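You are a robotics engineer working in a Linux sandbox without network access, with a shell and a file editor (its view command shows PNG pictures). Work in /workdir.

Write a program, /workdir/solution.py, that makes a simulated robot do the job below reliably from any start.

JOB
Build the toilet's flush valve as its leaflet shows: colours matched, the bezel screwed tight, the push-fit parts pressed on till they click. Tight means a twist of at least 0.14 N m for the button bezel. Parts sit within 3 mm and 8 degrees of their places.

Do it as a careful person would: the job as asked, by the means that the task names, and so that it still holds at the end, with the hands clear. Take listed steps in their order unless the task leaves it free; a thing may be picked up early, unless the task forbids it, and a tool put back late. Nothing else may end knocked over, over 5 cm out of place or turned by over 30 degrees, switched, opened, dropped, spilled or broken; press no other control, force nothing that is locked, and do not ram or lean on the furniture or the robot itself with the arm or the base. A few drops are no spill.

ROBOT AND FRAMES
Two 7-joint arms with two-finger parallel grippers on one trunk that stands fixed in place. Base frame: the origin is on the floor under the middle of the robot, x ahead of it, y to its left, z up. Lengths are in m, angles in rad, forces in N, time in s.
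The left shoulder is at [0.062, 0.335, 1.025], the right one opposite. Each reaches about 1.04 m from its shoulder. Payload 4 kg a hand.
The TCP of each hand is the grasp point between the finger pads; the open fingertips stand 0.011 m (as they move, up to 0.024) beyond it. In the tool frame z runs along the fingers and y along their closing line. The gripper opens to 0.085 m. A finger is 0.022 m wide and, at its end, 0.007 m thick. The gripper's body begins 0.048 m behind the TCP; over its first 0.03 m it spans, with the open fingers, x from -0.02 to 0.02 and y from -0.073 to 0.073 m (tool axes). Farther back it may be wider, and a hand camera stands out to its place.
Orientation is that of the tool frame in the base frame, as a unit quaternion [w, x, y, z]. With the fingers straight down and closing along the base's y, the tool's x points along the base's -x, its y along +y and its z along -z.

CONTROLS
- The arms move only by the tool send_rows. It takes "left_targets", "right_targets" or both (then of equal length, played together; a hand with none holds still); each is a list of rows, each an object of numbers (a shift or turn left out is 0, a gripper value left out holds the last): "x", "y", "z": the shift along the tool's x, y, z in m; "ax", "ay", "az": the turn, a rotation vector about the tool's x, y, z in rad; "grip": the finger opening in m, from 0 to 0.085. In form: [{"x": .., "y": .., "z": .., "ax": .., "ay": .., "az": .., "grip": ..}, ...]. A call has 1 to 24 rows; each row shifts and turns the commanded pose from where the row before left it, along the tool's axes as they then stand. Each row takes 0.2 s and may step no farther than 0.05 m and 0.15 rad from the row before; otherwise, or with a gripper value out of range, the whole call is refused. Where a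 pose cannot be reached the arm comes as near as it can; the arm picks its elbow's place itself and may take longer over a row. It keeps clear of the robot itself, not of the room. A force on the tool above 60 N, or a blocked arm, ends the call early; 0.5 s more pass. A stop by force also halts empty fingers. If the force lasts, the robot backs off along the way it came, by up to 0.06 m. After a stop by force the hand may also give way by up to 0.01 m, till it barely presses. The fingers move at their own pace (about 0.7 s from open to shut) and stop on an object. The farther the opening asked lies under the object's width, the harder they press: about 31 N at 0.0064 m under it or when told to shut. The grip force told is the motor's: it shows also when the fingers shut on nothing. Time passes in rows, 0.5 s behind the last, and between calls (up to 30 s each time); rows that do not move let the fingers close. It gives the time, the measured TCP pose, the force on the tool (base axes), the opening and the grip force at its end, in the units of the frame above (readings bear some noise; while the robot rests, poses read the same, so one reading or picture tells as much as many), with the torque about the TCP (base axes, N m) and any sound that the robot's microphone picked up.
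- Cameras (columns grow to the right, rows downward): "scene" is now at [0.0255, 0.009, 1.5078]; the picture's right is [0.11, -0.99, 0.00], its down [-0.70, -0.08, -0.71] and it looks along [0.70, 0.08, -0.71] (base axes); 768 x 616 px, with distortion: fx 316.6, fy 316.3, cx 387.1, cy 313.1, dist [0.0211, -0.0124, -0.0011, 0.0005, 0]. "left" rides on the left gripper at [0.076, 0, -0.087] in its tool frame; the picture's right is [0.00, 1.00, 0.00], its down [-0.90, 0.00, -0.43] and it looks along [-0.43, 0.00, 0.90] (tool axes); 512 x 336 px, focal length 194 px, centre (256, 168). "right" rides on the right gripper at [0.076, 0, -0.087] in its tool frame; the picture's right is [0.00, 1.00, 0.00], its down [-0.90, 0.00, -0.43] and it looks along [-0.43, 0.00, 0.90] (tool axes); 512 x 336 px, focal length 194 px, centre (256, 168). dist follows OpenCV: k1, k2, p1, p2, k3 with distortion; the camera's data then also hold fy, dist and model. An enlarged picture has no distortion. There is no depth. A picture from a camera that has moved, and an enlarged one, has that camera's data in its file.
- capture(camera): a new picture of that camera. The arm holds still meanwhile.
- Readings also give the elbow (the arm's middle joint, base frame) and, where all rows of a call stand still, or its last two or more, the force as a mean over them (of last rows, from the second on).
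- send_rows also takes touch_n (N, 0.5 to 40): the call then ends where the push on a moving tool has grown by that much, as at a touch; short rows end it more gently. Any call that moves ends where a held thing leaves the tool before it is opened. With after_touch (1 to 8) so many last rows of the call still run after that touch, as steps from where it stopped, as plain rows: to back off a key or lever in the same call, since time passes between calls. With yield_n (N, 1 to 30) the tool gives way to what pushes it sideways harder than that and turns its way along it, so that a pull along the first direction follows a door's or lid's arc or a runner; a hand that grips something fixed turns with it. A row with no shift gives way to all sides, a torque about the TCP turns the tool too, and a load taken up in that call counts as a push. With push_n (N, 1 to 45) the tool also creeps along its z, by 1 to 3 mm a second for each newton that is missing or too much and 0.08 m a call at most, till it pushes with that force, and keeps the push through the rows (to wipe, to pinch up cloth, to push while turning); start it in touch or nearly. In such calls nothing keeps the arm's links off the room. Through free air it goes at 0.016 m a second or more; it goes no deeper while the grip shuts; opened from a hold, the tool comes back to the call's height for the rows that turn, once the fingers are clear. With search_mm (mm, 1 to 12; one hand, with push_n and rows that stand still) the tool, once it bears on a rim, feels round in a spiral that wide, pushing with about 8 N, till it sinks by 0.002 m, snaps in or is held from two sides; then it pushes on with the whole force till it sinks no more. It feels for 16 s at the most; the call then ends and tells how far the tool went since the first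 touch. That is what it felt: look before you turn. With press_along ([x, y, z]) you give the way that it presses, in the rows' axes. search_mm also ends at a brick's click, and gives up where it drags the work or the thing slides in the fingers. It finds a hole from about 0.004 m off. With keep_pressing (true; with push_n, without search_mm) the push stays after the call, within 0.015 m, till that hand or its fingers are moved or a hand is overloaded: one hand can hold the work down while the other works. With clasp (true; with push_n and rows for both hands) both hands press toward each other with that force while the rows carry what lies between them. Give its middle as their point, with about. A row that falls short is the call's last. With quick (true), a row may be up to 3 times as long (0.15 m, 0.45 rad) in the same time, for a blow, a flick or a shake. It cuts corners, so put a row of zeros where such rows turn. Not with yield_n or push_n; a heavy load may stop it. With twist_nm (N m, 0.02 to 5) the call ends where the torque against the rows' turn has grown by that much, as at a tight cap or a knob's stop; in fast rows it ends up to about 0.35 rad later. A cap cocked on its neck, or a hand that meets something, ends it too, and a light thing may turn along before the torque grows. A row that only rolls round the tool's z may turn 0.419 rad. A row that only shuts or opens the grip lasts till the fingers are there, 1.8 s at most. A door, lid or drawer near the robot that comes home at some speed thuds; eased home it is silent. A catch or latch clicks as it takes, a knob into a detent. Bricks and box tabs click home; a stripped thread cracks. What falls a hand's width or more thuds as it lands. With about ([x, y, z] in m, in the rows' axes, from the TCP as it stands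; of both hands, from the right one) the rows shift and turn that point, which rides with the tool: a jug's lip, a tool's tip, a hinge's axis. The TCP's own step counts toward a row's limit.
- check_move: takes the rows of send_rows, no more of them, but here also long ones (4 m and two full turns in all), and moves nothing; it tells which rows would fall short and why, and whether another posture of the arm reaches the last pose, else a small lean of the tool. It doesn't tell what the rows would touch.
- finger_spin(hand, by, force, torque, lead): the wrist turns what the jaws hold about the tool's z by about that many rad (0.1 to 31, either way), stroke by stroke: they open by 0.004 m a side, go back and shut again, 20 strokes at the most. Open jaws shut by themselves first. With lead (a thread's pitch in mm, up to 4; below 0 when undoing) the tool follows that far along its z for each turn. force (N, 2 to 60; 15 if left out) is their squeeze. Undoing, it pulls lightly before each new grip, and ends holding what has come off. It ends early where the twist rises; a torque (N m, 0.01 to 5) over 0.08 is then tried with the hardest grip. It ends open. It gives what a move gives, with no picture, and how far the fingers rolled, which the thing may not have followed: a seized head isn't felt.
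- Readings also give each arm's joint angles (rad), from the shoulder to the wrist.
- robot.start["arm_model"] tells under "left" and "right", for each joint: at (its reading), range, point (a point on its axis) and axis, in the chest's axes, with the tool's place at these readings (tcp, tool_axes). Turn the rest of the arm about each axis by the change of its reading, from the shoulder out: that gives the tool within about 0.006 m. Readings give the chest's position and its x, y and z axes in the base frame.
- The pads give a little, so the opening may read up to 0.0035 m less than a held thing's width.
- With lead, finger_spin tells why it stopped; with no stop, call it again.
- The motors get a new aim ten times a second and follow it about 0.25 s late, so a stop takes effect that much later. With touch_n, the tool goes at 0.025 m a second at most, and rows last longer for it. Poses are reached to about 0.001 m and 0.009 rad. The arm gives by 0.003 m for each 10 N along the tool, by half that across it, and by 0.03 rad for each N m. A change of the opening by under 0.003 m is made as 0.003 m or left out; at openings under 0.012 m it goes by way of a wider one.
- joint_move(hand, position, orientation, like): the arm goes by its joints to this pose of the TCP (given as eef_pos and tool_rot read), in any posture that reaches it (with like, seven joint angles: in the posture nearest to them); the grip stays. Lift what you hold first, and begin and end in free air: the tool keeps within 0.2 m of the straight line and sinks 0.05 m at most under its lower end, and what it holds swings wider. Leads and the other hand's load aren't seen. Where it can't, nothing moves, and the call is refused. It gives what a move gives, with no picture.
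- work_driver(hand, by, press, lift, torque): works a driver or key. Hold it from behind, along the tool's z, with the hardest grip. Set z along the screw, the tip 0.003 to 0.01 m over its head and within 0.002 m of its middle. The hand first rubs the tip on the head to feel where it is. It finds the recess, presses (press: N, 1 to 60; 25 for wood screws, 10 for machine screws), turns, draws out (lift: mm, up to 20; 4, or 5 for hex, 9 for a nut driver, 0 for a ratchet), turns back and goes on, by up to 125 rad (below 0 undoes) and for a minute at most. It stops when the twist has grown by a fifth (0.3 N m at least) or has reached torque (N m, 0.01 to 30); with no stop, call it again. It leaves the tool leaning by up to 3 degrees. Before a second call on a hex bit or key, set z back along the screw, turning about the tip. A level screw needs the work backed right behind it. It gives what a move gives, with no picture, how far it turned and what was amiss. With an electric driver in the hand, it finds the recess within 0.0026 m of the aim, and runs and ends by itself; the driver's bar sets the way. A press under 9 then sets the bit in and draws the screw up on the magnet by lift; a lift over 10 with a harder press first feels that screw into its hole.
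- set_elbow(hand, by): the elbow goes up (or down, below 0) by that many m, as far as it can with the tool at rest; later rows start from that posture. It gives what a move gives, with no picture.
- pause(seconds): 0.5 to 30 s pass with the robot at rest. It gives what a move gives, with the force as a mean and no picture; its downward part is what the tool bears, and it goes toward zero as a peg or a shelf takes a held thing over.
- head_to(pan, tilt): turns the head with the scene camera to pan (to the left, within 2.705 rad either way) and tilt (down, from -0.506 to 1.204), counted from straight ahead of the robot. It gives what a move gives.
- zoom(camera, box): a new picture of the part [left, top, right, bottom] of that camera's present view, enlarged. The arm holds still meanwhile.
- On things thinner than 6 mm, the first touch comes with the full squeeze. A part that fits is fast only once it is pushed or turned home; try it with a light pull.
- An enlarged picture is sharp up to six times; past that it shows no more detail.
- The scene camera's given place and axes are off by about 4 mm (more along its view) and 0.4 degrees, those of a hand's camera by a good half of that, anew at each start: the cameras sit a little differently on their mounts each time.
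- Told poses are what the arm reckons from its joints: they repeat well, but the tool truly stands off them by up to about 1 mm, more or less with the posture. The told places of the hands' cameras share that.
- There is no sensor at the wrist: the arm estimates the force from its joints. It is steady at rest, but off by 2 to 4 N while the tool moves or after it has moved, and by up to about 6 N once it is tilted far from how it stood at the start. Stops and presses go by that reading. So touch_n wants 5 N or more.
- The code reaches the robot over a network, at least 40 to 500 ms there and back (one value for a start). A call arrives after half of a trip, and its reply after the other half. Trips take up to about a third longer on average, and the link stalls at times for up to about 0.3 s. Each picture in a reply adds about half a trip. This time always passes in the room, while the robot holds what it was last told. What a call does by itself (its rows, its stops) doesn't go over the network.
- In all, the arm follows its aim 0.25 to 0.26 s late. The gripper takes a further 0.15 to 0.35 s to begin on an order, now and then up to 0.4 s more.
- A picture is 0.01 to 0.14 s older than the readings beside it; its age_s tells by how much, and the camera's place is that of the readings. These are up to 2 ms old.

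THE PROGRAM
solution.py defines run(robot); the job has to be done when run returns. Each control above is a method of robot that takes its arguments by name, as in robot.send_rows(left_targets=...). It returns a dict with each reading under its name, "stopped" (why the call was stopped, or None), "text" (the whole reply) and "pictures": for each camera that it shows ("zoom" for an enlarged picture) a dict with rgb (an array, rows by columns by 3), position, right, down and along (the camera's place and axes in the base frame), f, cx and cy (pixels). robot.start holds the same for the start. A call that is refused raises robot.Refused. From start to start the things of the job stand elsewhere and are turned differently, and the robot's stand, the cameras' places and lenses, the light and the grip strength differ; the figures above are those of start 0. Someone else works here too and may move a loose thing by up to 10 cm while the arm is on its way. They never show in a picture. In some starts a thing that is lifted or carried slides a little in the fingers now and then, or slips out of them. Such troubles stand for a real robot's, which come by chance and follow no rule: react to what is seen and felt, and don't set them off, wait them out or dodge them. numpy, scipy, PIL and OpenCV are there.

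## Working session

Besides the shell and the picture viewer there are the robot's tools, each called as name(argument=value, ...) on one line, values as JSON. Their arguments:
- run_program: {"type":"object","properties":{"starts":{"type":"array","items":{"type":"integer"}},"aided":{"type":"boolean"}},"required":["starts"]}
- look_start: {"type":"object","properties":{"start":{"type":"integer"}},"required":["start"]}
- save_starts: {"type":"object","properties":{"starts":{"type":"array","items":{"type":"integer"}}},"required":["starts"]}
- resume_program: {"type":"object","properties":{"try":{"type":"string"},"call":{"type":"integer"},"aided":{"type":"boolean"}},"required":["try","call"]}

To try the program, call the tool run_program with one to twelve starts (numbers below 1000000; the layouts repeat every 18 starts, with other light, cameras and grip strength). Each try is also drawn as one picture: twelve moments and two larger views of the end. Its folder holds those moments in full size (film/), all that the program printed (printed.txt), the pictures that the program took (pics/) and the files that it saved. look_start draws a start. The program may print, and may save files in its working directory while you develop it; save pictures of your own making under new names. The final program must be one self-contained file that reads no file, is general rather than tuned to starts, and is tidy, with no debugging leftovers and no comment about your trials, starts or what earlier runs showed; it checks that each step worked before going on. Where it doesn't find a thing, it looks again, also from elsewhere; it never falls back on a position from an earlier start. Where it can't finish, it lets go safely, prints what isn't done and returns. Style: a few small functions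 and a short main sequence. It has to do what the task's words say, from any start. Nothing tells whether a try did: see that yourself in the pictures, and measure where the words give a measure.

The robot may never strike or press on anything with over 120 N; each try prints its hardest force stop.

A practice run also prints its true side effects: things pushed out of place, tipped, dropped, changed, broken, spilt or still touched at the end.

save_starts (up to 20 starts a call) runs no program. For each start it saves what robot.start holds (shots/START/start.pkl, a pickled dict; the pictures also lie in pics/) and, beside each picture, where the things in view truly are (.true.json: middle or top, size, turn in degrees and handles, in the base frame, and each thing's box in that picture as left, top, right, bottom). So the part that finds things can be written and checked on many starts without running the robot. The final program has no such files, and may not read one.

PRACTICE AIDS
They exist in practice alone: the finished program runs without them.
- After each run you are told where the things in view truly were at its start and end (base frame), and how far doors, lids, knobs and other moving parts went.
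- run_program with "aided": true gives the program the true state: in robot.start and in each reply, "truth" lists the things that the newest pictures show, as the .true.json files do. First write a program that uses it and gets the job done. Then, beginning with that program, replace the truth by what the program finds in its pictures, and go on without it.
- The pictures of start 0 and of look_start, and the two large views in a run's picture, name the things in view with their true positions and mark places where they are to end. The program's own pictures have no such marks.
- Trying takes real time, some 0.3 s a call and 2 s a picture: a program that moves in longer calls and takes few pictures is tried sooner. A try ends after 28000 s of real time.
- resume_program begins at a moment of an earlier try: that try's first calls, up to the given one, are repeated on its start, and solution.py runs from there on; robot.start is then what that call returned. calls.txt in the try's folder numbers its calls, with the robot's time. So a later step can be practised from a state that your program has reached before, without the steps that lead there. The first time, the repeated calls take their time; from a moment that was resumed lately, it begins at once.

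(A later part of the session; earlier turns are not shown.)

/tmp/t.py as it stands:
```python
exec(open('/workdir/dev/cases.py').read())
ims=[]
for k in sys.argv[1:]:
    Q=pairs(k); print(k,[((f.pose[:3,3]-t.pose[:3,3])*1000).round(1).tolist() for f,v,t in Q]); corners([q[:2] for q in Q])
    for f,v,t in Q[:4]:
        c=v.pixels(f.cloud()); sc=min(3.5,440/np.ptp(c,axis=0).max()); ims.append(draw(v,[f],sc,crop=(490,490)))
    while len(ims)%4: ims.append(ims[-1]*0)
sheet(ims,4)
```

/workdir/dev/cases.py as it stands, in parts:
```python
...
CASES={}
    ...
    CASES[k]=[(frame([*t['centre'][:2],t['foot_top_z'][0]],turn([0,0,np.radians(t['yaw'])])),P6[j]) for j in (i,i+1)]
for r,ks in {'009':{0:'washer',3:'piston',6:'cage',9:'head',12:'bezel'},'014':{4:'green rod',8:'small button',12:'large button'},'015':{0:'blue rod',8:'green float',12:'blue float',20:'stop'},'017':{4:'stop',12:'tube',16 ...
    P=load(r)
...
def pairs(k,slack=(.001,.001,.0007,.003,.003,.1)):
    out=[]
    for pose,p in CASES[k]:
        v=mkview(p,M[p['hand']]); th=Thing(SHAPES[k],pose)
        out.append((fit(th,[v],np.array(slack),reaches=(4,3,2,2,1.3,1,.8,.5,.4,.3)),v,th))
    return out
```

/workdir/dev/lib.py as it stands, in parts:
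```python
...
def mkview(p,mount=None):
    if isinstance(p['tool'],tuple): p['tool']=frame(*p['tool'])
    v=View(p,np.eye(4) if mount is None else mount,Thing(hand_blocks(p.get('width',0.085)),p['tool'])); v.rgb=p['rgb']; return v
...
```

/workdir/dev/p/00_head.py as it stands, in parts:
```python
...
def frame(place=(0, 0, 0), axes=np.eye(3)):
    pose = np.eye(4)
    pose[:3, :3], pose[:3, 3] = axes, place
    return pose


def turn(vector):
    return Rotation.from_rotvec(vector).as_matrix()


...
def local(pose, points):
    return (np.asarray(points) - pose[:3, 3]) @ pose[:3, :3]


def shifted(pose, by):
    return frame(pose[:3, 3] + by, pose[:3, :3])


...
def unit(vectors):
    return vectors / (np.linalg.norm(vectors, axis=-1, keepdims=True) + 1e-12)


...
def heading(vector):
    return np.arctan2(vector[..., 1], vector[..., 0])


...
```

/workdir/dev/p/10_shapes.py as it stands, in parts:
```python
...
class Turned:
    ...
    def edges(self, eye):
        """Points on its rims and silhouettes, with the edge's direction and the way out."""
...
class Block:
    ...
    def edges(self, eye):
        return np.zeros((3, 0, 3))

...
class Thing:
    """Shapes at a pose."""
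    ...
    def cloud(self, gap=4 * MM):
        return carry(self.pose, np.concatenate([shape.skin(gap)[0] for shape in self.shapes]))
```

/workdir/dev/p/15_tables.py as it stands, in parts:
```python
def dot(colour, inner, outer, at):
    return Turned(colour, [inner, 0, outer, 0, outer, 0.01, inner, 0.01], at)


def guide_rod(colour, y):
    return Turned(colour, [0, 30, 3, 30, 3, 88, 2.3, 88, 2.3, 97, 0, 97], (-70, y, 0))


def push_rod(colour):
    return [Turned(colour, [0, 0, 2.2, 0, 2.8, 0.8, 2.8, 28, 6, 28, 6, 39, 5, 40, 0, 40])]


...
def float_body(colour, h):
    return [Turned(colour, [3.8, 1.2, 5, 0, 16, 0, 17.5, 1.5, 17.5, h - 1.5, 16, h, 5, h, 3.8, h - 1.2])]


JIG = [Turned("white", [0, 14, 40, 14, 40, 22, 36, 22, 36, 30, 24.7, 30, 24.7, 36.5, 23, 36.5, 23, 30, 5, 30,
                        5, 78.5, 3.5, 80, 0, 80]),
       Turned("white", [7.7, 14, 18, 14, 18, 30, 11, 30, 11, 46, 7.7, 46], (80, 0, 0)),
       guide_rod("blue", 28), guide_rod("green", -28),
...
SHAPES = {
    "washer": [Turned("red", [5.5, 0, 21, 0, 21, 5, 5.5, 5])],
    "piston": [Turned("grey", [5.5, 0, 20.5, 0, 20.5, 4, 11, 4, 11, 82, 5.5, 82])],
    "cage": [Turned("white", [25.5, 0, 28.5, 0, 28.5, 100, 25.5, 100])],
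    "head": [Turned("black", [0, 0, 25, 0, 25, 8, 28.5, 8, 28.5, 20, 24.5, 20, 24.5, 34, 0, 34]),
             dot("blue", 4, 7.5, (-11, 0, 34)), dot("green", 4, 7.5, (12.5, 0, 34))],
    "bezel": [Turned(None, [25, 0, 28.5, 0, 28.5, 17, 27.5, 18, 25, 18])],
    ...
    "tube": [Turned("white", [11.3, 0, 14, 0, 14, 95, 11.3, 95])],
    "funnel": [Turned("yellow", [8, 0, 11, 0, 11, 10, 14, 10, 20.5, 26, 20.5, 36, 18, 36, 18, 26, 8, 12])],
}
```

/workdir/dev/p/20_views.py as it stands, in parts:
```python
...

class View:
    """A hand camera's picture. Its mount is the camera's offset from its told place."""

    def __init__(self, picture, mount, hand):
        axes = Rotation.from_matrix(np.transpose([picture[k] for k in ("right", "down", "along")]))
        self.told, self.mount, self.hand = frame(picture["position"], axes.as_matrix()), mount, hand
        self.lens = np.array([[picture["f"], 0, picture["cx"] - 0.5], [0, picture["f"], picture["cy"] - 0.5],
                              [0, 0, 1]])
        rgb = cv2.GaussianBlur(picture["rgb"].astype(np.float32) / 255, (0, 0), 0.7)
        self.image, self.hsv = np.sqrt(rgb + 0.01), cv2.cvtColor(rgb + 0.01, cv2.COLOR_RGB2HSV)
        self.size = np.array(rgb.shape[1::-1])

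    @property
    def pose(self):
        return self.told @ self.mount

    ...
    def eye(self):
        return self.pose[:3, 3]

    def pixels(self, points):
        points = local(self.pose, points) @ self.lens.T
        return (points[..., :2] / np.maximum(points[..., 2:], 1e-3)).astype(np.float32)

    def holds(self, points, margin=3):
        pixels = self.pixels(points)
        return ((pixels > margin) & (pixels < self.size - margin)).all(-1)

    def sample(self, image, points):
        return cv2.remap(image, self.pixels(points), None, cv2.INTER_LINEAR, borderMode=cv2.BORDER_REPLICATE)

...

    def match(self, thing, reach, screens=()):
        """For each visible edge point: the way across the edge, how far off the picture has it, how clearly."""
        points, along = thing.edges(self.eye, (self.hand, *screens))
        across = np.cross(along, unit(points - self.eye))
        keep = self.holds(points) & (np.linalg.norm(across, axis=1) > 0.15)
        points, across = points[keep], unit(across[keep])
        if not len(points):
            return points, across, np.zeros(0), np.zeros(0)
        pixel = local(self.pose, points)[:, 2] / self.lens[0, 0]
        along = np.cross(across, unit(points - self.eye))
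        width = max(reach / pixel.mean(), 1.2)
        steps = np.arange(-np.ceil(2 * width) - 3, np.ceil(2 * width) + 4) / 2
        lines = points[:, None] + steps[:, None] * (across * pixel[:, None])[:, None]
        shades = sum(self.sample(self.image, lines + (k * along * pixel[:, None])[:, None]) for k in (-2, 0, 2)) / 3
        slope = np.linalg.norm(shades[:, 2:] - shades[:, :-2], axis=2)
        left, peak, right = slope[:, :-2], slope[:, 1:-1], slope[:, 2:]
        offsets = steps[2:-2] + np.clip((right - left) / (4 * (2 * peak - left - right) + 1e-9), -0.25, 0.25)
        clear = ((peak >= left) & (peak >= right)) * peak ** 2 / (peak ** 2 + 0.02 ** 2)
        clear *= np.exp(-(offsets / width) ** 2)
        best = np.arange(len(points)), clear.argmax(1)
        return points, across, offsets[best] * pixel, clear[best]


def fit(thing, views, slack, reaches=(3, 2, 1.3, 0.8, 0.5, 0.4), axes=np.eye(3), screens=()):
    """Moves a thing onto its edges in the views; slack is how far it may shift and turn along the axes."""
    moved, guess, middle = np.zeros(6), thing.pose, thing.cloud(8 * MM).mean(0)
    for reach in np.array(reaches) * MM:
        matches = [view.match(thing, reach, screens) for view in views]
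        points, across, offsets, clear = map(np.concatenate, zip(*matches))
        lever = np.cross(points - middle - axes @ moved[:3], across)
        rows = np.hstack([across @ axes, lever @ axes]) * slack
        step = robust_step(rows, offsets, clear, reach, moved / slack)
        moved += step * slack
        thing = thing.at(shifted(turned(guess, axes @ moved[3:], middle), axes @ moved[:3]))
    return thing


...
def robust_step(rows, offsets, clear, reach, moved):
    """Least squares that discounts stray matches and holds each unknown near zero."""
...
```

View /tmp/a.png

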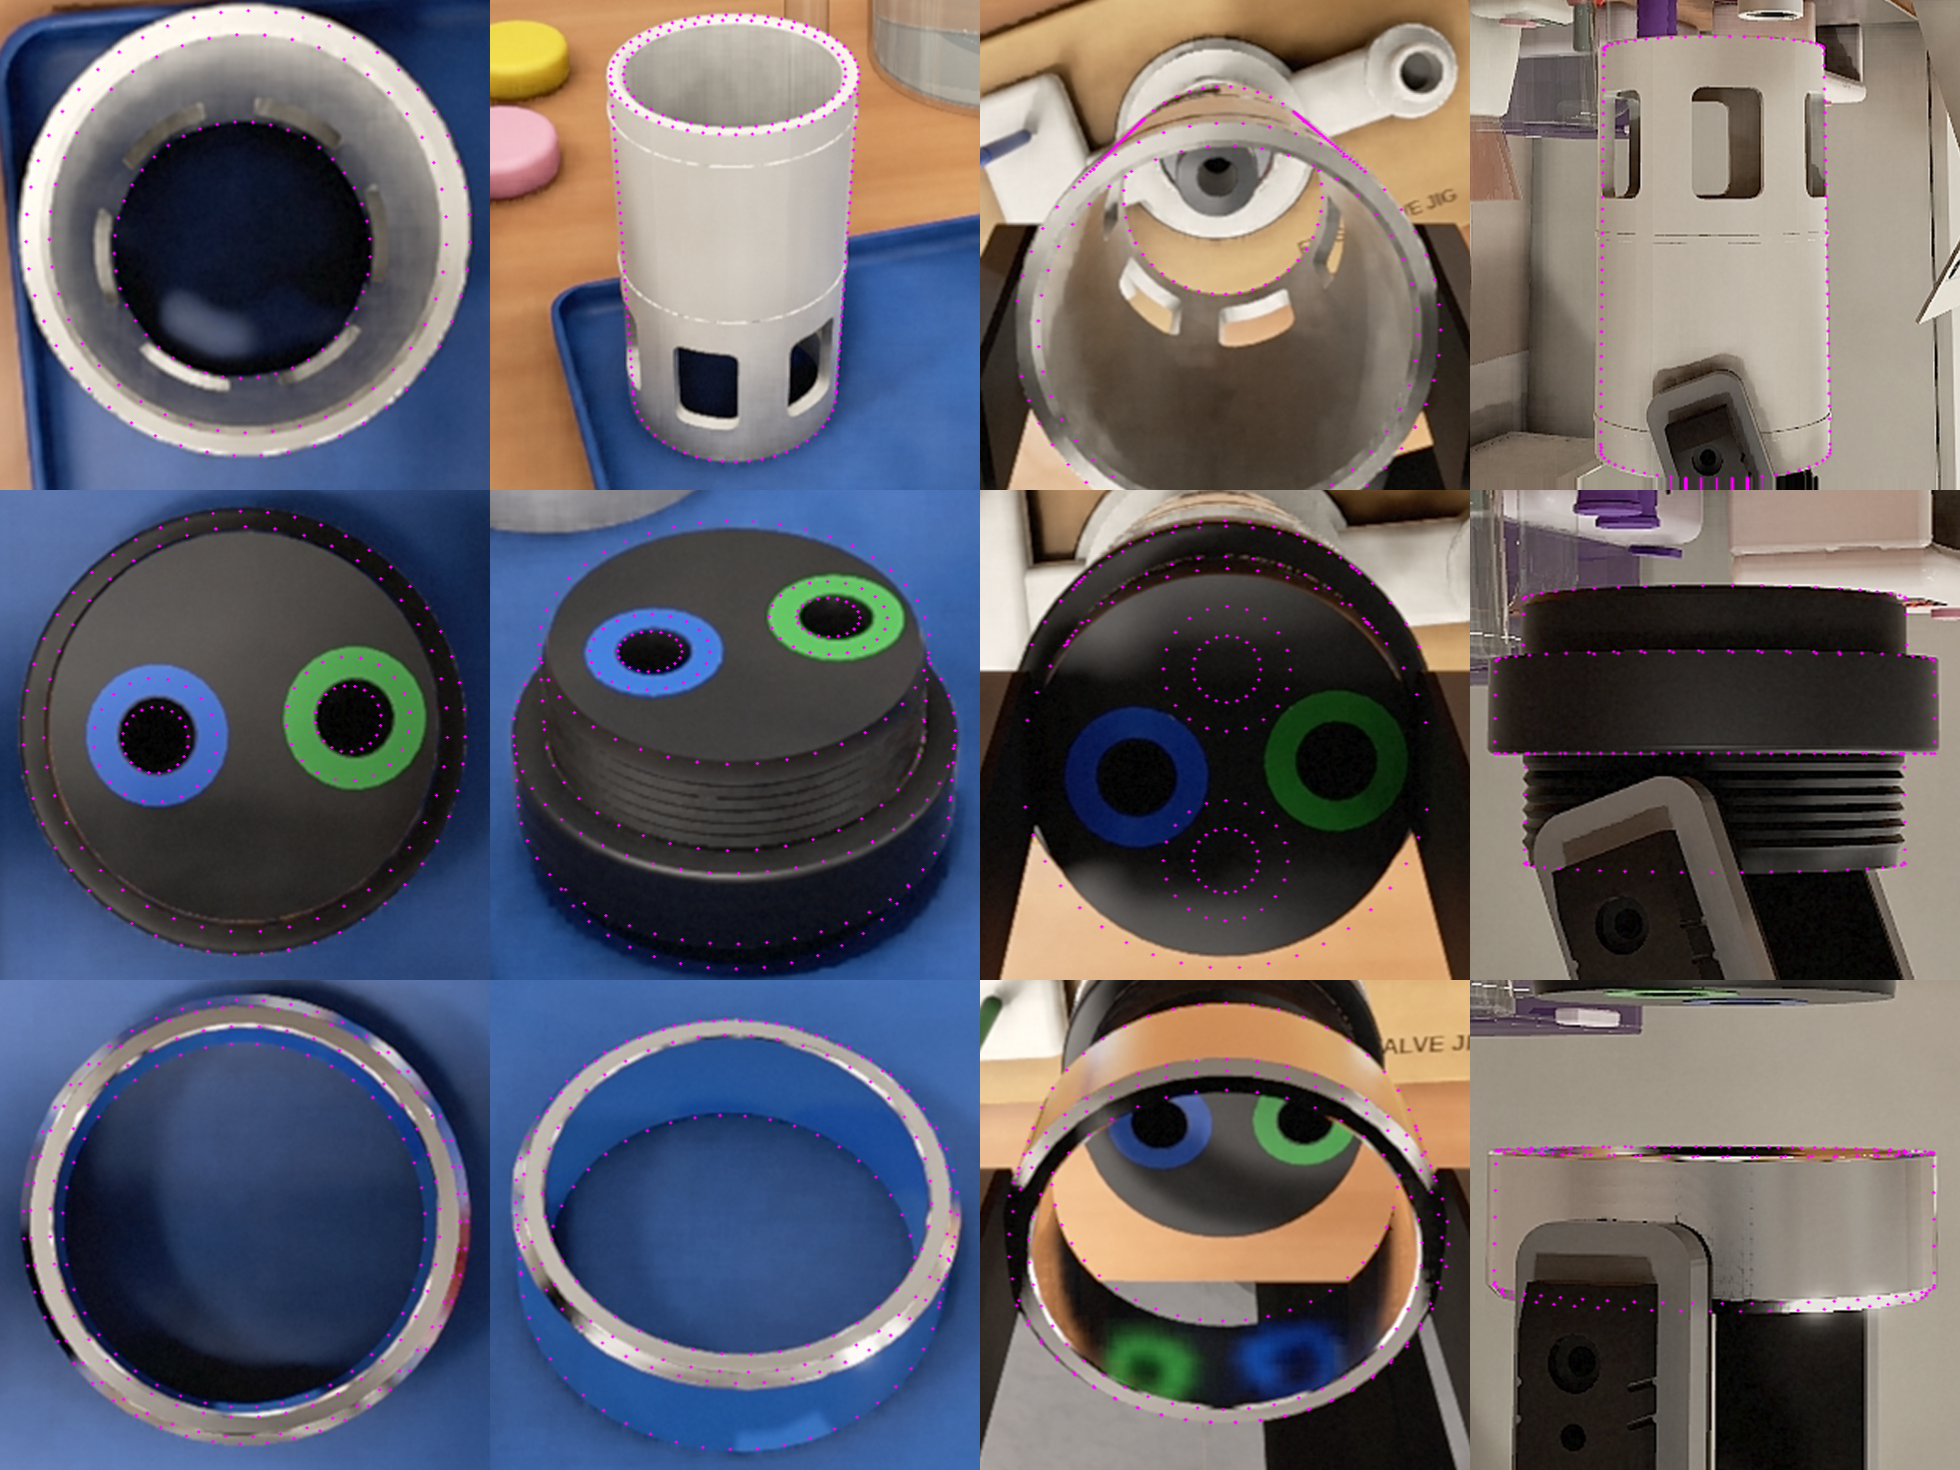

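```bash
cd /workdir; rm -f /tmp/a.png; python3 /tmp/t.py funnel stop "blue float" "blue rod" | cut -c1-700; cp /tmp/a.png /tmp/b.png
```

```text
funnel [[0.9, 0.5, 0.1], [0.2, 0.2, 0.4], [0.1, 0.6, 0.4]]
   yellow [0. 0. 0.] (8.0,0.0)->(7.93,0.21) n39 c0.73 | (11.0,0.0)->(11.10,0.18) n7 c0.50 | (14.0,10.0)->(14.05,10.04) n6 c0.91 | side(14.0,10.0) +0.02 n10 c0.91 | (20.5,26.0)->(20.59,26.00) n31 c0.78 | side(20.5,26.0) +0.12 n12 c0.51 | (20.5,36.0)->(20.57,36.10) n104 c0.54 | (18.0,36.0)->(17.97,36.38) n96 c0.65 | (18.0,26.0)->(18.01,26.76) n71 c0.53 | (8.0,12.0)->(7.97,12.40) n54 c0.80
stop [[1.4, 0.5, 0.0], [1.7, 1.0, 0.6], [1.2, 0.6, -0.0], [0.2, 0.7, 0.1]]
   orange [0. 0. 0.] (8.0,0.0)->(8.10,0.04) n32 c0.82 | side(8.0,0.0) +0.01 n13 c0.95 | (8.0,12.0)->(8.04,12.08) n74 c0.80 | (7.0,13.0)->(7.06,13.20) n80 c0.64
blue float [[1.1, 0.3, -0.0], [0.6, 0.5, 1.1], [1.4, -0.3, -0.1]]
   blue [0. 0. 0.] (3.8,1.2)->(4.02,1.30) n14 c0.49 | (17.5,1.5)->(17.75,0.64) n28 c0.62 | side(17.5,1.5) +0.62 n52 c0.73 | (17.5,42.5)->(17.57,42.61) n88 c0.64 | (16.0,44.0)->(16.15,43.93) n84 c0.49 | (5.0,44.0)->(5.03,44.04) n60 c0.62 | (3.8,42.8)->(3.84,42.76) n60 c0.66
blue rod [[1.4, -0.0, 0.0], [1.1, 0.5, 0.9], [0.3, 1.1, -0.0], [1.1, 0.0, 0.1]]
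   blue [0. 0. 0.] (2.2,0.0)->(2.20,0.08) n21 c0.92 | (2.8,0.8)->(2.87,0.83) n37 c0.89 | side(2.8,0.8) +0.04 n36 c0.94 | (6.0,28.0)->(5.94,27.85) n36 c0.80 | side(6.0,28.0) -0.07 n12 c0.82 | (6.0,39.0)->(6.08,39.01) n68 c0.81 | (5.0,40.0)->(4.95,40.14) n78 c0.66
```

View /tmp/a.png

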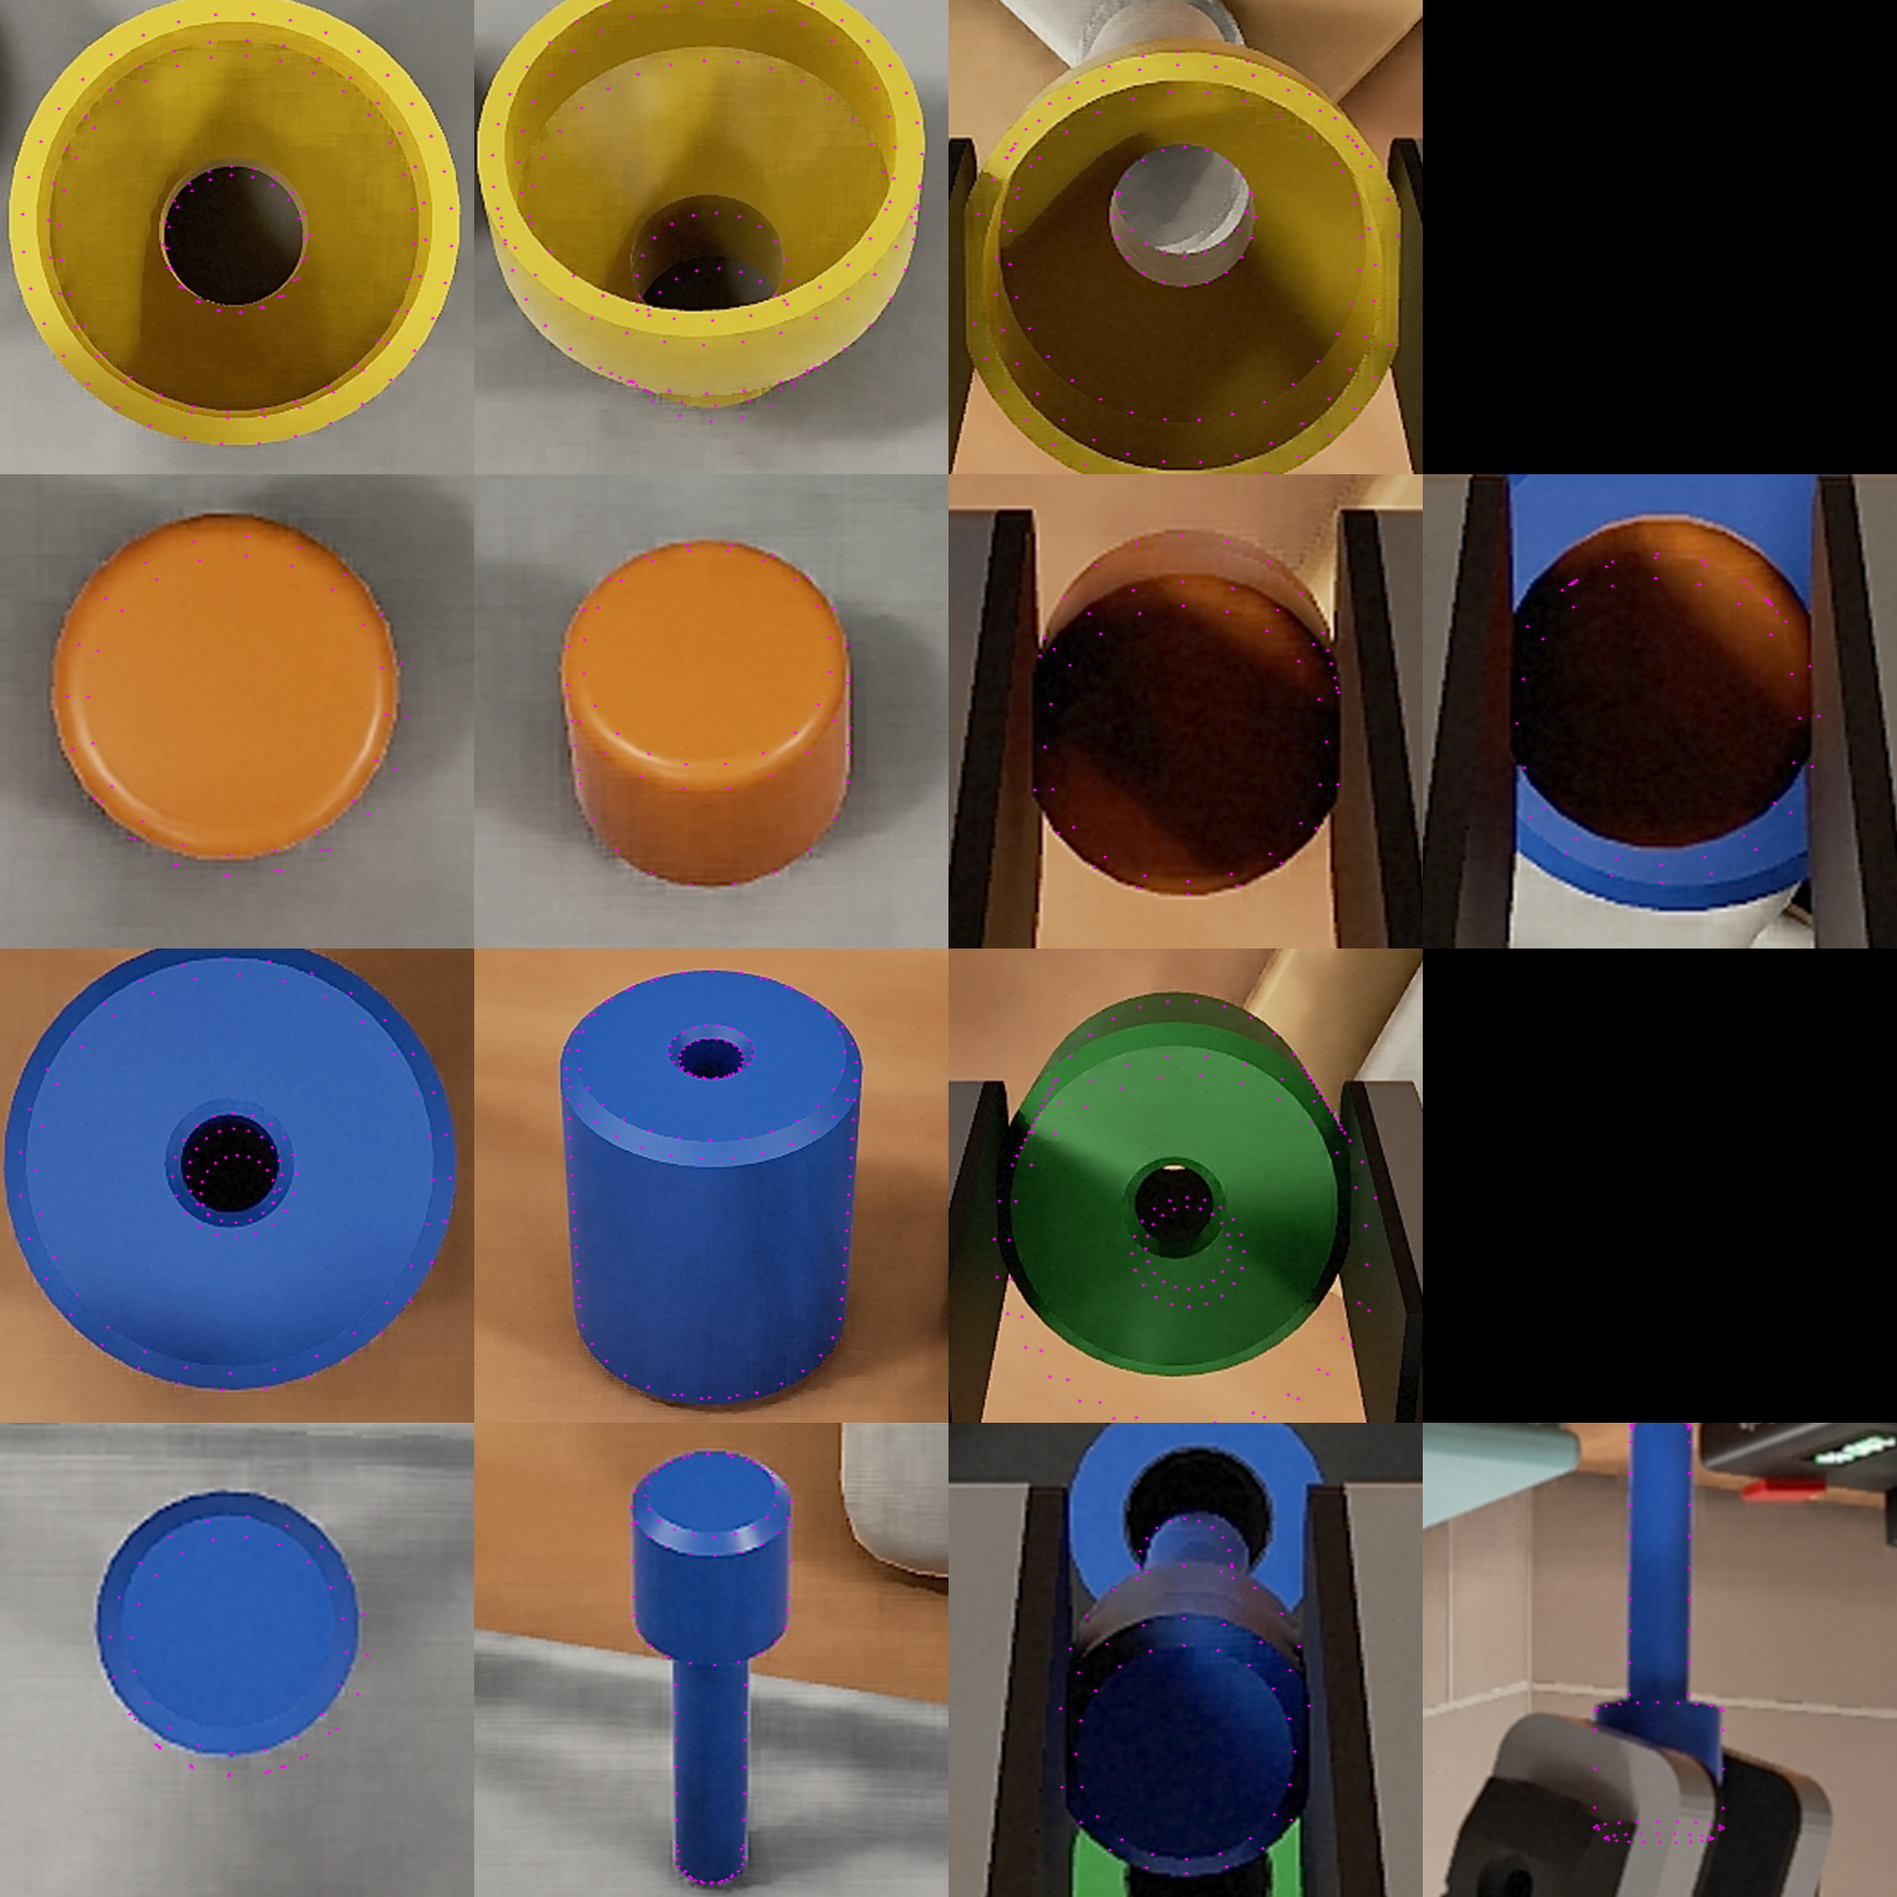

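```bash
cd /workdir; python3 - <<'E'
s=open('dev/p/20_views.py').read()
s=s.replace('''class View:''','''def grain(image):
    """Each pixel's edge as the cosine and sine of twice its normal's angle, of length 1 on a clear edge."""
    gx, gy = (cv2.Sobel(image, cv2.CV_32F, *way, scale=0.125) for way in ((1, 0), (0, 1)))
    xx, xy, yy = (cv2.transform(each, np.ones((1, 3))) for each in (gx * gx, gx * gy, gy * gy))
    return np.dstack([xx - yy, 2 * xy]) / (cv2.dilate(xx + yy, np.ones((3, 3))) + 0.015 ** 2)[..., None]


def doubled(directions):
    angles = 2 * heading(directions)
    return -np.stack([np.cos(angles), np.sin(angles)], -1).astype(np.float32)


class View:''')
s=s.replace('''        self.size = np.array(rgb.shape[1::-1])
''','''        self.size, self.grain = np.array(rgb.shape[1::-1]), grain(self.image)
''')
s=s.replace('''    def match(self''','''    def support(self, thing, shifts, blur, screens=()):
        """How well the picture's edges agree with the thing's, for each of many small shifts of it."""
        points, along = thing.edges(self.eye, (self.hand, *screens))
        points, along = (each[self.holds(points)] for each in (points, along))
        if not len(points):
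            return np.zeros(len(shifts))
        points, along = (each[::len(points) // 300 + 1] for each in (points, along))
        blur = max(blur * self.lens[0, 0] / local(self.pose, points)[:, 2].mean(), 0.3)
        found = self.sample(cv2.GaussianBlur(self.grain, (0, 0), blur), points + shifts[:, None])
        return np.einsum("spk,pk->s", found, doubled(self.pixels(points + MM * along) - self.pixels(points)))

    def match(self''')
s=s.replace('''def fit(thing''','''def search(thing, views, spans, axes=np.eye(3), screens=()):
    """Shifts a thing, by up to spans along the axes, to where its edges agree best with the views."""
    spans = np.array(spans)
    while spans.max() > 0.7 * MM:
        step = max(spans.max() / 12, 0.3 * MM)
        shifts = np.array(list(itertools.product(*(np.arange(-n, n + 1) for n in spans // step))))
        nearness = 1 - 0.15 * np.sum((shifts * step / (spans + 1e-9)) ** 2, 1)
        shifts = shifts * step @ axes.T
        scores = sum(view.support(thing, shifts, step / 2, screens) for view in views)
        thing = thing.at(shifted(thing.pose, shifts[np.argmax(scores * nearness)]))
        spans = np.minimum(spans, 2.2 * step)
    return thing


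def fit(thing''')
s=s.replace("reaches=(3, 2, 1.3, 0.8, 0.5, 0.4), axes","reaches=(1, 0.7, 0.5, 0.4, 0.3), axes")
open('dev/p/20_views.py','w').write(s)
s=open('dev/cases.py').read()
s=s.replace("8:'green float',12:'blue float'","8:'blue float',12:'green float'")
s=s.replace("fit(th,[v],np.array(slack),reaches=(4,3,2,2,1.3,1,.8,.5,.4,.3))","fit(search(th,[v],[.005,.005,0],v.pose[:3,:3]),[v],np.array(slack))")
s=s.replace("        v=mkview(p,M[p['hand']]); th=Thing(SHAPES[k],pose)","        v=mkview(p,M[p['hand']]); th=Thing(SHAPES[k],pose if (k!='head' or 'name' in p) else pose@frame(axes=turn([0,0,np.radians(-87)])))")
open('dev/cases.py','w').write(s)
s=open('dev/p/15_tables.py').read()
s=s.replace('''[0, 0, 25, 0, 25, 8, 28.5, 8, 28.5, 20, 24.5, 20, 24.5, 34, 0, 34]),
             dot("blue", 4, 7.5, (-11, 0, 34)), dot("green", 4, 7.5, (12.5, 0, 34))''','''[0, 0, 24.4, 0, 25, 1, 25, 8, 28.5, 8, 28.5, 20, 24.5, 20, 24.5, 33, 23.5, 34, 0, 34]),
             dot("blue", 4.5, 8.5, (-11, 0, 34)), dot("green", 4.5, 8.5, (12.5, 0, 34))''')
s=s.replace("20.5, 4, 11, 4, 11, 82","20.5, 3, 11.7, 3, 11.7, 82")
open('dev/p/15_tables.py','w').write(s)
E
cat > /tmp/m.py <<'E'
exec(open('/workdir/dev/cases.py').read())
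# right mount from the parts' true poses
for it in range(3):
    A=[];b=[]
    for k in CASES:
        for f,v,t in pairs(k,(.002,.002,.002,.003,.003,.1)):
            if v.mount is not M['right']: continue
            c=f.cloud().mean(0); d=c-t.cloud().mean(0); R=v.pose[:3,:3]; los=unit(c-v.eye); e1=unit(np.cross(los,R[:,1])); 
            for a in (e1,np.cross(los,e1)): A.append(np.r_[-a@R,-np.cross(c-v.eye,a)@R]); b.append(a@d)
    A=np.array(A); b=np.array(b); sl=np.array([.003]*3+[.006]*3); s=sl*robust_step(A*sl,b,np.ones(len(b)),.0006,np.zeros(6))
    M['right'][:]=M['right']@frame(s[:3],turn(s[3:])); print((s*1e3).round(2),np.std(b)*1e3,np.std(b-A@s)*1e3)
pickle.dump(M,open('/tmp/m8.pkl','wb'))
E
time python3 /tmp/m.py; cp /tmp/m8.pkl dev/m8.pkl; python3 /tmp/t.py funnel stop "blue float" "green float" "blue rod" "large button" "small button" head washer piston tube | cut -c1-600
```

```text
[0.23 2.16 0.82 3.62 1.41 1.58] 0.7956516822308144 0.5008278444580253
[ 0.04  0.51  0.84  2.13 -0.24  2.08] 0.5104225645586888 0.47415498823134317
[ 0.1   0.22  0.5   1.01 -0.47  1.15] 0.473599456628116 0.4634726119292464
funnel [[0.2, 0.2, 0.8], [0.5, 0.0, 0.7], [-0.5, -0.1, 0.8]]
   yellow [0. 0. 0.] (8.0,0.0)->(8.00,-0.42) n38 c0.93 | (11.0,0.0)->(11.19,0.29) n7 c0.77 | (14.0,10.0)->(14.42,9.56) n7 c0.40 | side(14.0,10.0) +0.18 n10 c0.21 | (20.5,26.0)->(20.70,26.21) n31 c0.53 | side(20.5,26.0) +0.32 n12 c0.72 | (20.5,36.0)->(20.79,35.77) n103 c0.63 | (18.0,36.0)->(18.13,35.96) n96 c0.78 | (18.0,26.0)->(18.39,24.77) n71 c0.74 | (8.0,12.0)->(7.98,12.38) n53 c0.91
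stop [[0.5, 0.5, 0.0], [0.4, 0.5, 0.3], [0.2, -0.6, 0.1], [0.6, 0.4, -0.2]]
   orange [0. 0. 0.] (8.0,0.0)->(8.01,0.05) n31 c0.96 | side(8.0,0.0) +0.06 n13 c0.97 | (8.0,12.0)->(7.97,11.95) n75 c0.95 | (7.0,13.0)->(7.12,13.43) n80 c0.68
blue float [[0.0, 0.1, 0.9], [-0.7, -0.3, 0.6], [-0.0, -0.2, 1.3]]
   blue [0. 0. 0.] (3.8,1.2)->(3.98,1.42) n12 c0.49 | (17.5,1.5)->(18.01,2.17) n28 c0.83 | side(17.5,1.5) +0.52 n52 c0.79 | (17.5,42.5)->(18.03,41.91) n89 c0.76 | (16.0,44.0)->(16.05,43.98) n84 c0.85 | (5.0,44.0)->(5.06,44.04) n60 c0.87 | (3.8,42.8)->(3.82,42.80) n60 c0.97
green float [[-0.3, -0.0, 0.9], [-0.7, -0.1, 0.9], [-0.3, -0.4, 1.1]]
   green [0. 0. 0.] (3.8,1.2)->(3.99,0.27) n14 c0.72 | (17.5,1.5)->(18.01,2.15) n28 c0.79 | side(17.5,1.5) +0.53 n36 c0.77 | (17.5,28.5)->(18.04,27.95) n93 c0.76 | (16.0,30.0)->(16.05,30.01) n84 c0.85 | (5.0,30.0)->(5.07,30.04) n60 c0.86 | (3.8,28.8)->(3.83,28.81) n60 c0.96
blue rod [[0.5, -0.0, -0.1], [0.6, -0.1, 0.1], [0.1, -0.5, 0.0], [1.1, 0.0, 0.1]]
   blue [0. 0. 0.] (2.2,0.0)->(2.02,0.06) n21 c0.92 | (2.8,0.8)->(2.78,0.86) n37 c0.90 | side(2.8,0.8) +0.05 n34 c0.97 | (6.0,28.0)->(5.94,27.85) n37 c0.89 | side(6.0,28.0) -0.14 n15 c0.83 | (6.0,39.0)->(6.03,38.88) n68 c0.89 | (5.0,40.0)->(4.84,40.04) n78 c0.66
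large button [[-0.2, 0.7, 0.5], [-0.3, 0.6, 0.2], [0.1, 0.4, 0.5], [0.5, 0.6, -0.2]]
   None [0. 0. 0.] (12.5,0.0)->(12.51,-0.04) n32 c0.96 | side(12.5,0.0) +0.08 n34 c0.88 | (12.5,19.0)->(12.52,19.01) n76 c0.89 | (11.5,20.0)->(11.48,20.04) n79 c0.82
   blue [ 0.  0. 20.] (5.6,0.0)->(5.69,0.23) n78 c0.85
small button [[-0.2, 0.1, 0.3], [-0.3, -0.0, 0.2], [1.6, -0.8, 0.1], [-2.1, -1.1, -2.0]]
   None [0. 0. 0.] (9.0,0.0)->(9.08,0.16) n35 c0.78 | side(9.0,0.0) +0.05 n31 c0.70 | (9.0,19.0)->(9.03,18.99) n69 c0.88 | (8.0,20.0)->(8.03,20.02) n79 c0.78
   green [ 0.  0. 20.] (4.1,0.0)->(4.11,0.10) n78 c0.79
head [[0.7, -0.1, 0.0], [0.7, 0.0, -0.5], [1.2, 0.1, -0.0], [-0.3, -0.2, -0.1]]
   black [0. 0. 0.] (24.4,0.0)->(24.25,0.04) n35 c0.86 | (25.0,1.0)->(25.02,1.00) n37 c0.69 | side(25.0,1.0) -0.27 n4 c0.90 | (25.0,8.0)->(24.97,7.73) n8 c0.90 | (28.5,8.0)->(28.51,7.89) n61 c0.78 | side(28.5,8.0) +0.05 n24 c0.91 | (28.5,20.0)->(28.51,20.03) n133 c0.91 | (24.5,20.0)->(24.48,20.03) n54 c0.88 | side(24.5,20.0) -0.16 n24 c0.76 | (24.5,33.0)->(24.43,32.86) n144 c0.62 | (23.5,34.0)->(23.53,33.91) n144 c0.83
   blue [-11.   0.  34.] (8.5,0.0)->(8.59,0.12) n60 c0.70 | (4.5,0.0)->(4.52,0.09) n60 c0.73
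   green [12.5  0.  34. ] (8.5,0.0)->(8.49,0.23) n60 c0.63 | (4.5,0.0)->(4.48,0.27) n60 c0.60
washer [[0.1, 0.1, -0.1], [-0.5, 0.5, -0.0], [0.4, 0.6, 0.6], [-0.8, 0.3, 0.1]]
   red [0. 0. 0.] (5.5,0.0)->(5.56,1.05) n40 c0.74 | (21.0,0.0)->(20.89,-0.04) n51 c0.90 | side(21.0,0.0) +0.03 n6 c0.91 | (21.0,5.0)->(21.08,4.98) n145 c0.81 | (5.5,5.0)->(5.54,4.80) n80 c0.75
piston [[0.1, 0.3, 0.6], [0.2, 0.4, 0.0], [1.1, -0.5, 0.3], [-0.0, 0.1, 1.0]]
   grey [0. 0. 0.] (5.5,0.0)->(5.73,0.61) n15 c0.83 | (20.5,0.0)->(20.60,0.10) n65 c0.77 | (20.5,3.0)->(20.60,3.12) n109 c0.83 | (11.7,3.0)->(11.46,2.86) n32 c0.80 | side(11.7,3.0) +0.08 n146 c0.83 | (11.7,82.0)->(11.82,81.82) n70 c0.67 | (5.5,82.0)->(5.49,81.98) n60 c0.85
tube [[0.9, 0.5, -0.2], [-0.1, 1.3, -0.1], [1.8, 0.6, 0.4]]
   white [0. 0. 0.] (11.3,0.0)->(11.31,-0.51) n23 c0.94 | (14.0,0.0)->(13.86,0.04) n25 c0.85 | side(14.0,0.0) +0.09 n122 c0.74 | (14.0,95.0)->(14.23,95.20) n72 c0.71 | (11.3,95.0)->(11.22,94.95) n60 c0.78
real	0m4.483s
user	0m4.182s
sys	0m0.331s
```

```bash
cd /workdir; python3 - <<'E'
s=open('dev/p/15_tables.py').read()
s=s.replace("[3.8, 1.2, 5, 0, 16, 0, 17.5, 1.5, 17.5, h - 1.5, 16, h, 5, h, 3.8, h - 1.2]","[3.8, 1.2, 5, 0, 16, 0, 18, 2, 18, h - 2, 16, h, 5, h, 3.8, h - 1.2]")
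s=s.replace("[8, 0, 11, 0, 11, 10, 14, 10, 20.5, 26, 20.5, 36, 18, 36, 18, 26, 8, 12]","[8, 0, 11, 0, 11, 10, 14.2, 10, 20.7, 26, 20.7, 36, 18.2, 36, 18.2, 25.5, 8, 12.5]")
s=s.replace("[0, 0, 2.2, 0, 2.8, 0.8, 2.8, 28, 6, 28, 6, 39, 5, 40, 0, 40]","[0, 0, 2, 0, 2.8, 0.8, 2.8, 28, 6, 28, 6, 38.8, 4.8, 40, 0, 40]")
s=s.replace("[5.5, 0, 21, 0, 21, 5, 5.5, 5]","[5.5, 0.7, 6.2, 0, 20.3, 0, 21, 0.7, 21, 4.3, 20.3, 5, 6.2, 5, 5.5, 4.3]")
s=s.replace("[0, 14, 40, 14, 40, 22, 36, 22, 36, 30, 24.7, 30, 24.7, 36.5, 23, 36.5, 23, 30, 5, 30,","[0, 14, 40.1, 14, 40.1, 21.4, 36, 23, 36, 30.2, 24.8, 30.2, 24.8, 36.4, 22.9, 36.5, 22.9, 30, 5, 30,")
s=s.replace("[7.7, 14, 18, 14, 18, 30, 11, 30, 11, 46, 7.7, 46]","[7.7, 14, 18, 14, 18, 29.7, 11, 30.2, 11, 45.4, 7.7, 46]").replace("2.3, 97, 0, 97]","2.3, 96.7, 0, 97]")
open('dev/p/15_tables.py','w').write(s)
E
sed -i 's#/tmp/m8.pkl#/workdir/dev/m8.pkl#' dev/cases.py; sed -i 's#/tmp/m8.pkl#/workdir/dev/m8.pkl#' /tmp/m.py; python3 /tmp/m.py;  rm -f /tmp/a.png; python3 /tmp/t.py funnel tube piston washer | cut -c1-600
```

```text
[ 0.01 -0.18  0.64 -0.93 -0.04  1.95] 0.4690513141292235 0.457500157147585
[-0.02 -0.1   0.21 -0.55  0.12  1.65] 0.47344393253892014 0.4689836542974962
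[-0.08 -0.02  0.15 -0.08  0.53  0.35] 0.46149410932732643 0.46098492093326193
funnel [[-0.1, 0.2, 1.4], [-0.2, 0.0, 1.0], [-0.5, 0.1, 1.4]]
   yellow [0. 0. 0.] (8.0,0.0)->(7.90,0.15) n39 c0.93 | (11.0,0.0)->(10.99,0.94) n6 c0.84 | (14.2,10.0)->(14.48,10.38) n6 c0.77 | side(14.2,10.0) +0.88 n10 c0.40 | (20.7,26.0)->(20.92,25.04) n32 c0.65 | side(20.7,26.0) +0.11 n12 c0.91 | (20.7,36.0)->(20.90,35.74) n106 c0.91 | (18.2,36.0)->(18.30,35.87) n96 c0.95 | (18.2,25.5)->(18.32,25.03) n71 c0.87 | (8.0,12.5)->(7.96,12.82) n54 c0.94
tube [[0.9, 0.5, -0.2], [-0.1, 1.3, -0.1], [1.8, 0.6, 0.4]]
   white [0. 0. 0.] (11.3,0.0)->(11.31,-0.51) n23 c0.94 | (14.0,0.0)->(13.86,0.04) n25 c0.85 | side(14.0,0.0) +0.09 n122 c0.74 | (14.0,95.0)->(14.23,95.20) n72 c0.71 | (11.3,95.0)->(11.22,94.95) n60 c0.78
piston [[0.1, 0.3, 0.6], [0.2, 0.4, 0.0], [1.1, -0.5, 0.3], [-0.1, 0.1, 0.4]]
   grey [0. 0. 0.] (5.5,0.0)->(5.73,0.61) n15 c0.83 | (20.5,0.0)->(20.56,-0.16) n65 c0.90 | (20.5,3.0)->(20.62,3.26) n109 c0.80 | (11.7,3.0)->(11.50,3.70) n32 c0.68 | side(11.7,3.0) +0.05 n146 c0.84 | (11.7,82.0)->(11.82,81.80) n70 c0.69 | (5.5,82.0)->(5.49,81.98) n60 c0.85
washer [[-0.7, 0.4, 0.2], [0.0, 0.5, 0.1], [0.4, 0.6, 1.3], [-0.9, 0.2, 0.0]]
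   red [0. 0. 0.] (5.5,0.7)->(5.57,1.65) n42 c0.83 | (20.3,0.0)->(20.41,0.11) n16 c0.89 | (21.0,0.7)->(21.03,0.49) n67 c0.89 | side(21.0,0.7) +0.05 n6 c0.91 | (21.0,4.3)->(21.08,4.22) n131 c0.84 | (20.3,5.0)->(20.59,5.20) n143 c0.57 | (6.2,5.0)->(6.15,5.11) n80 c0.74 | (5.5,4.3)->(5.57,3.77) n71 c0.80
```

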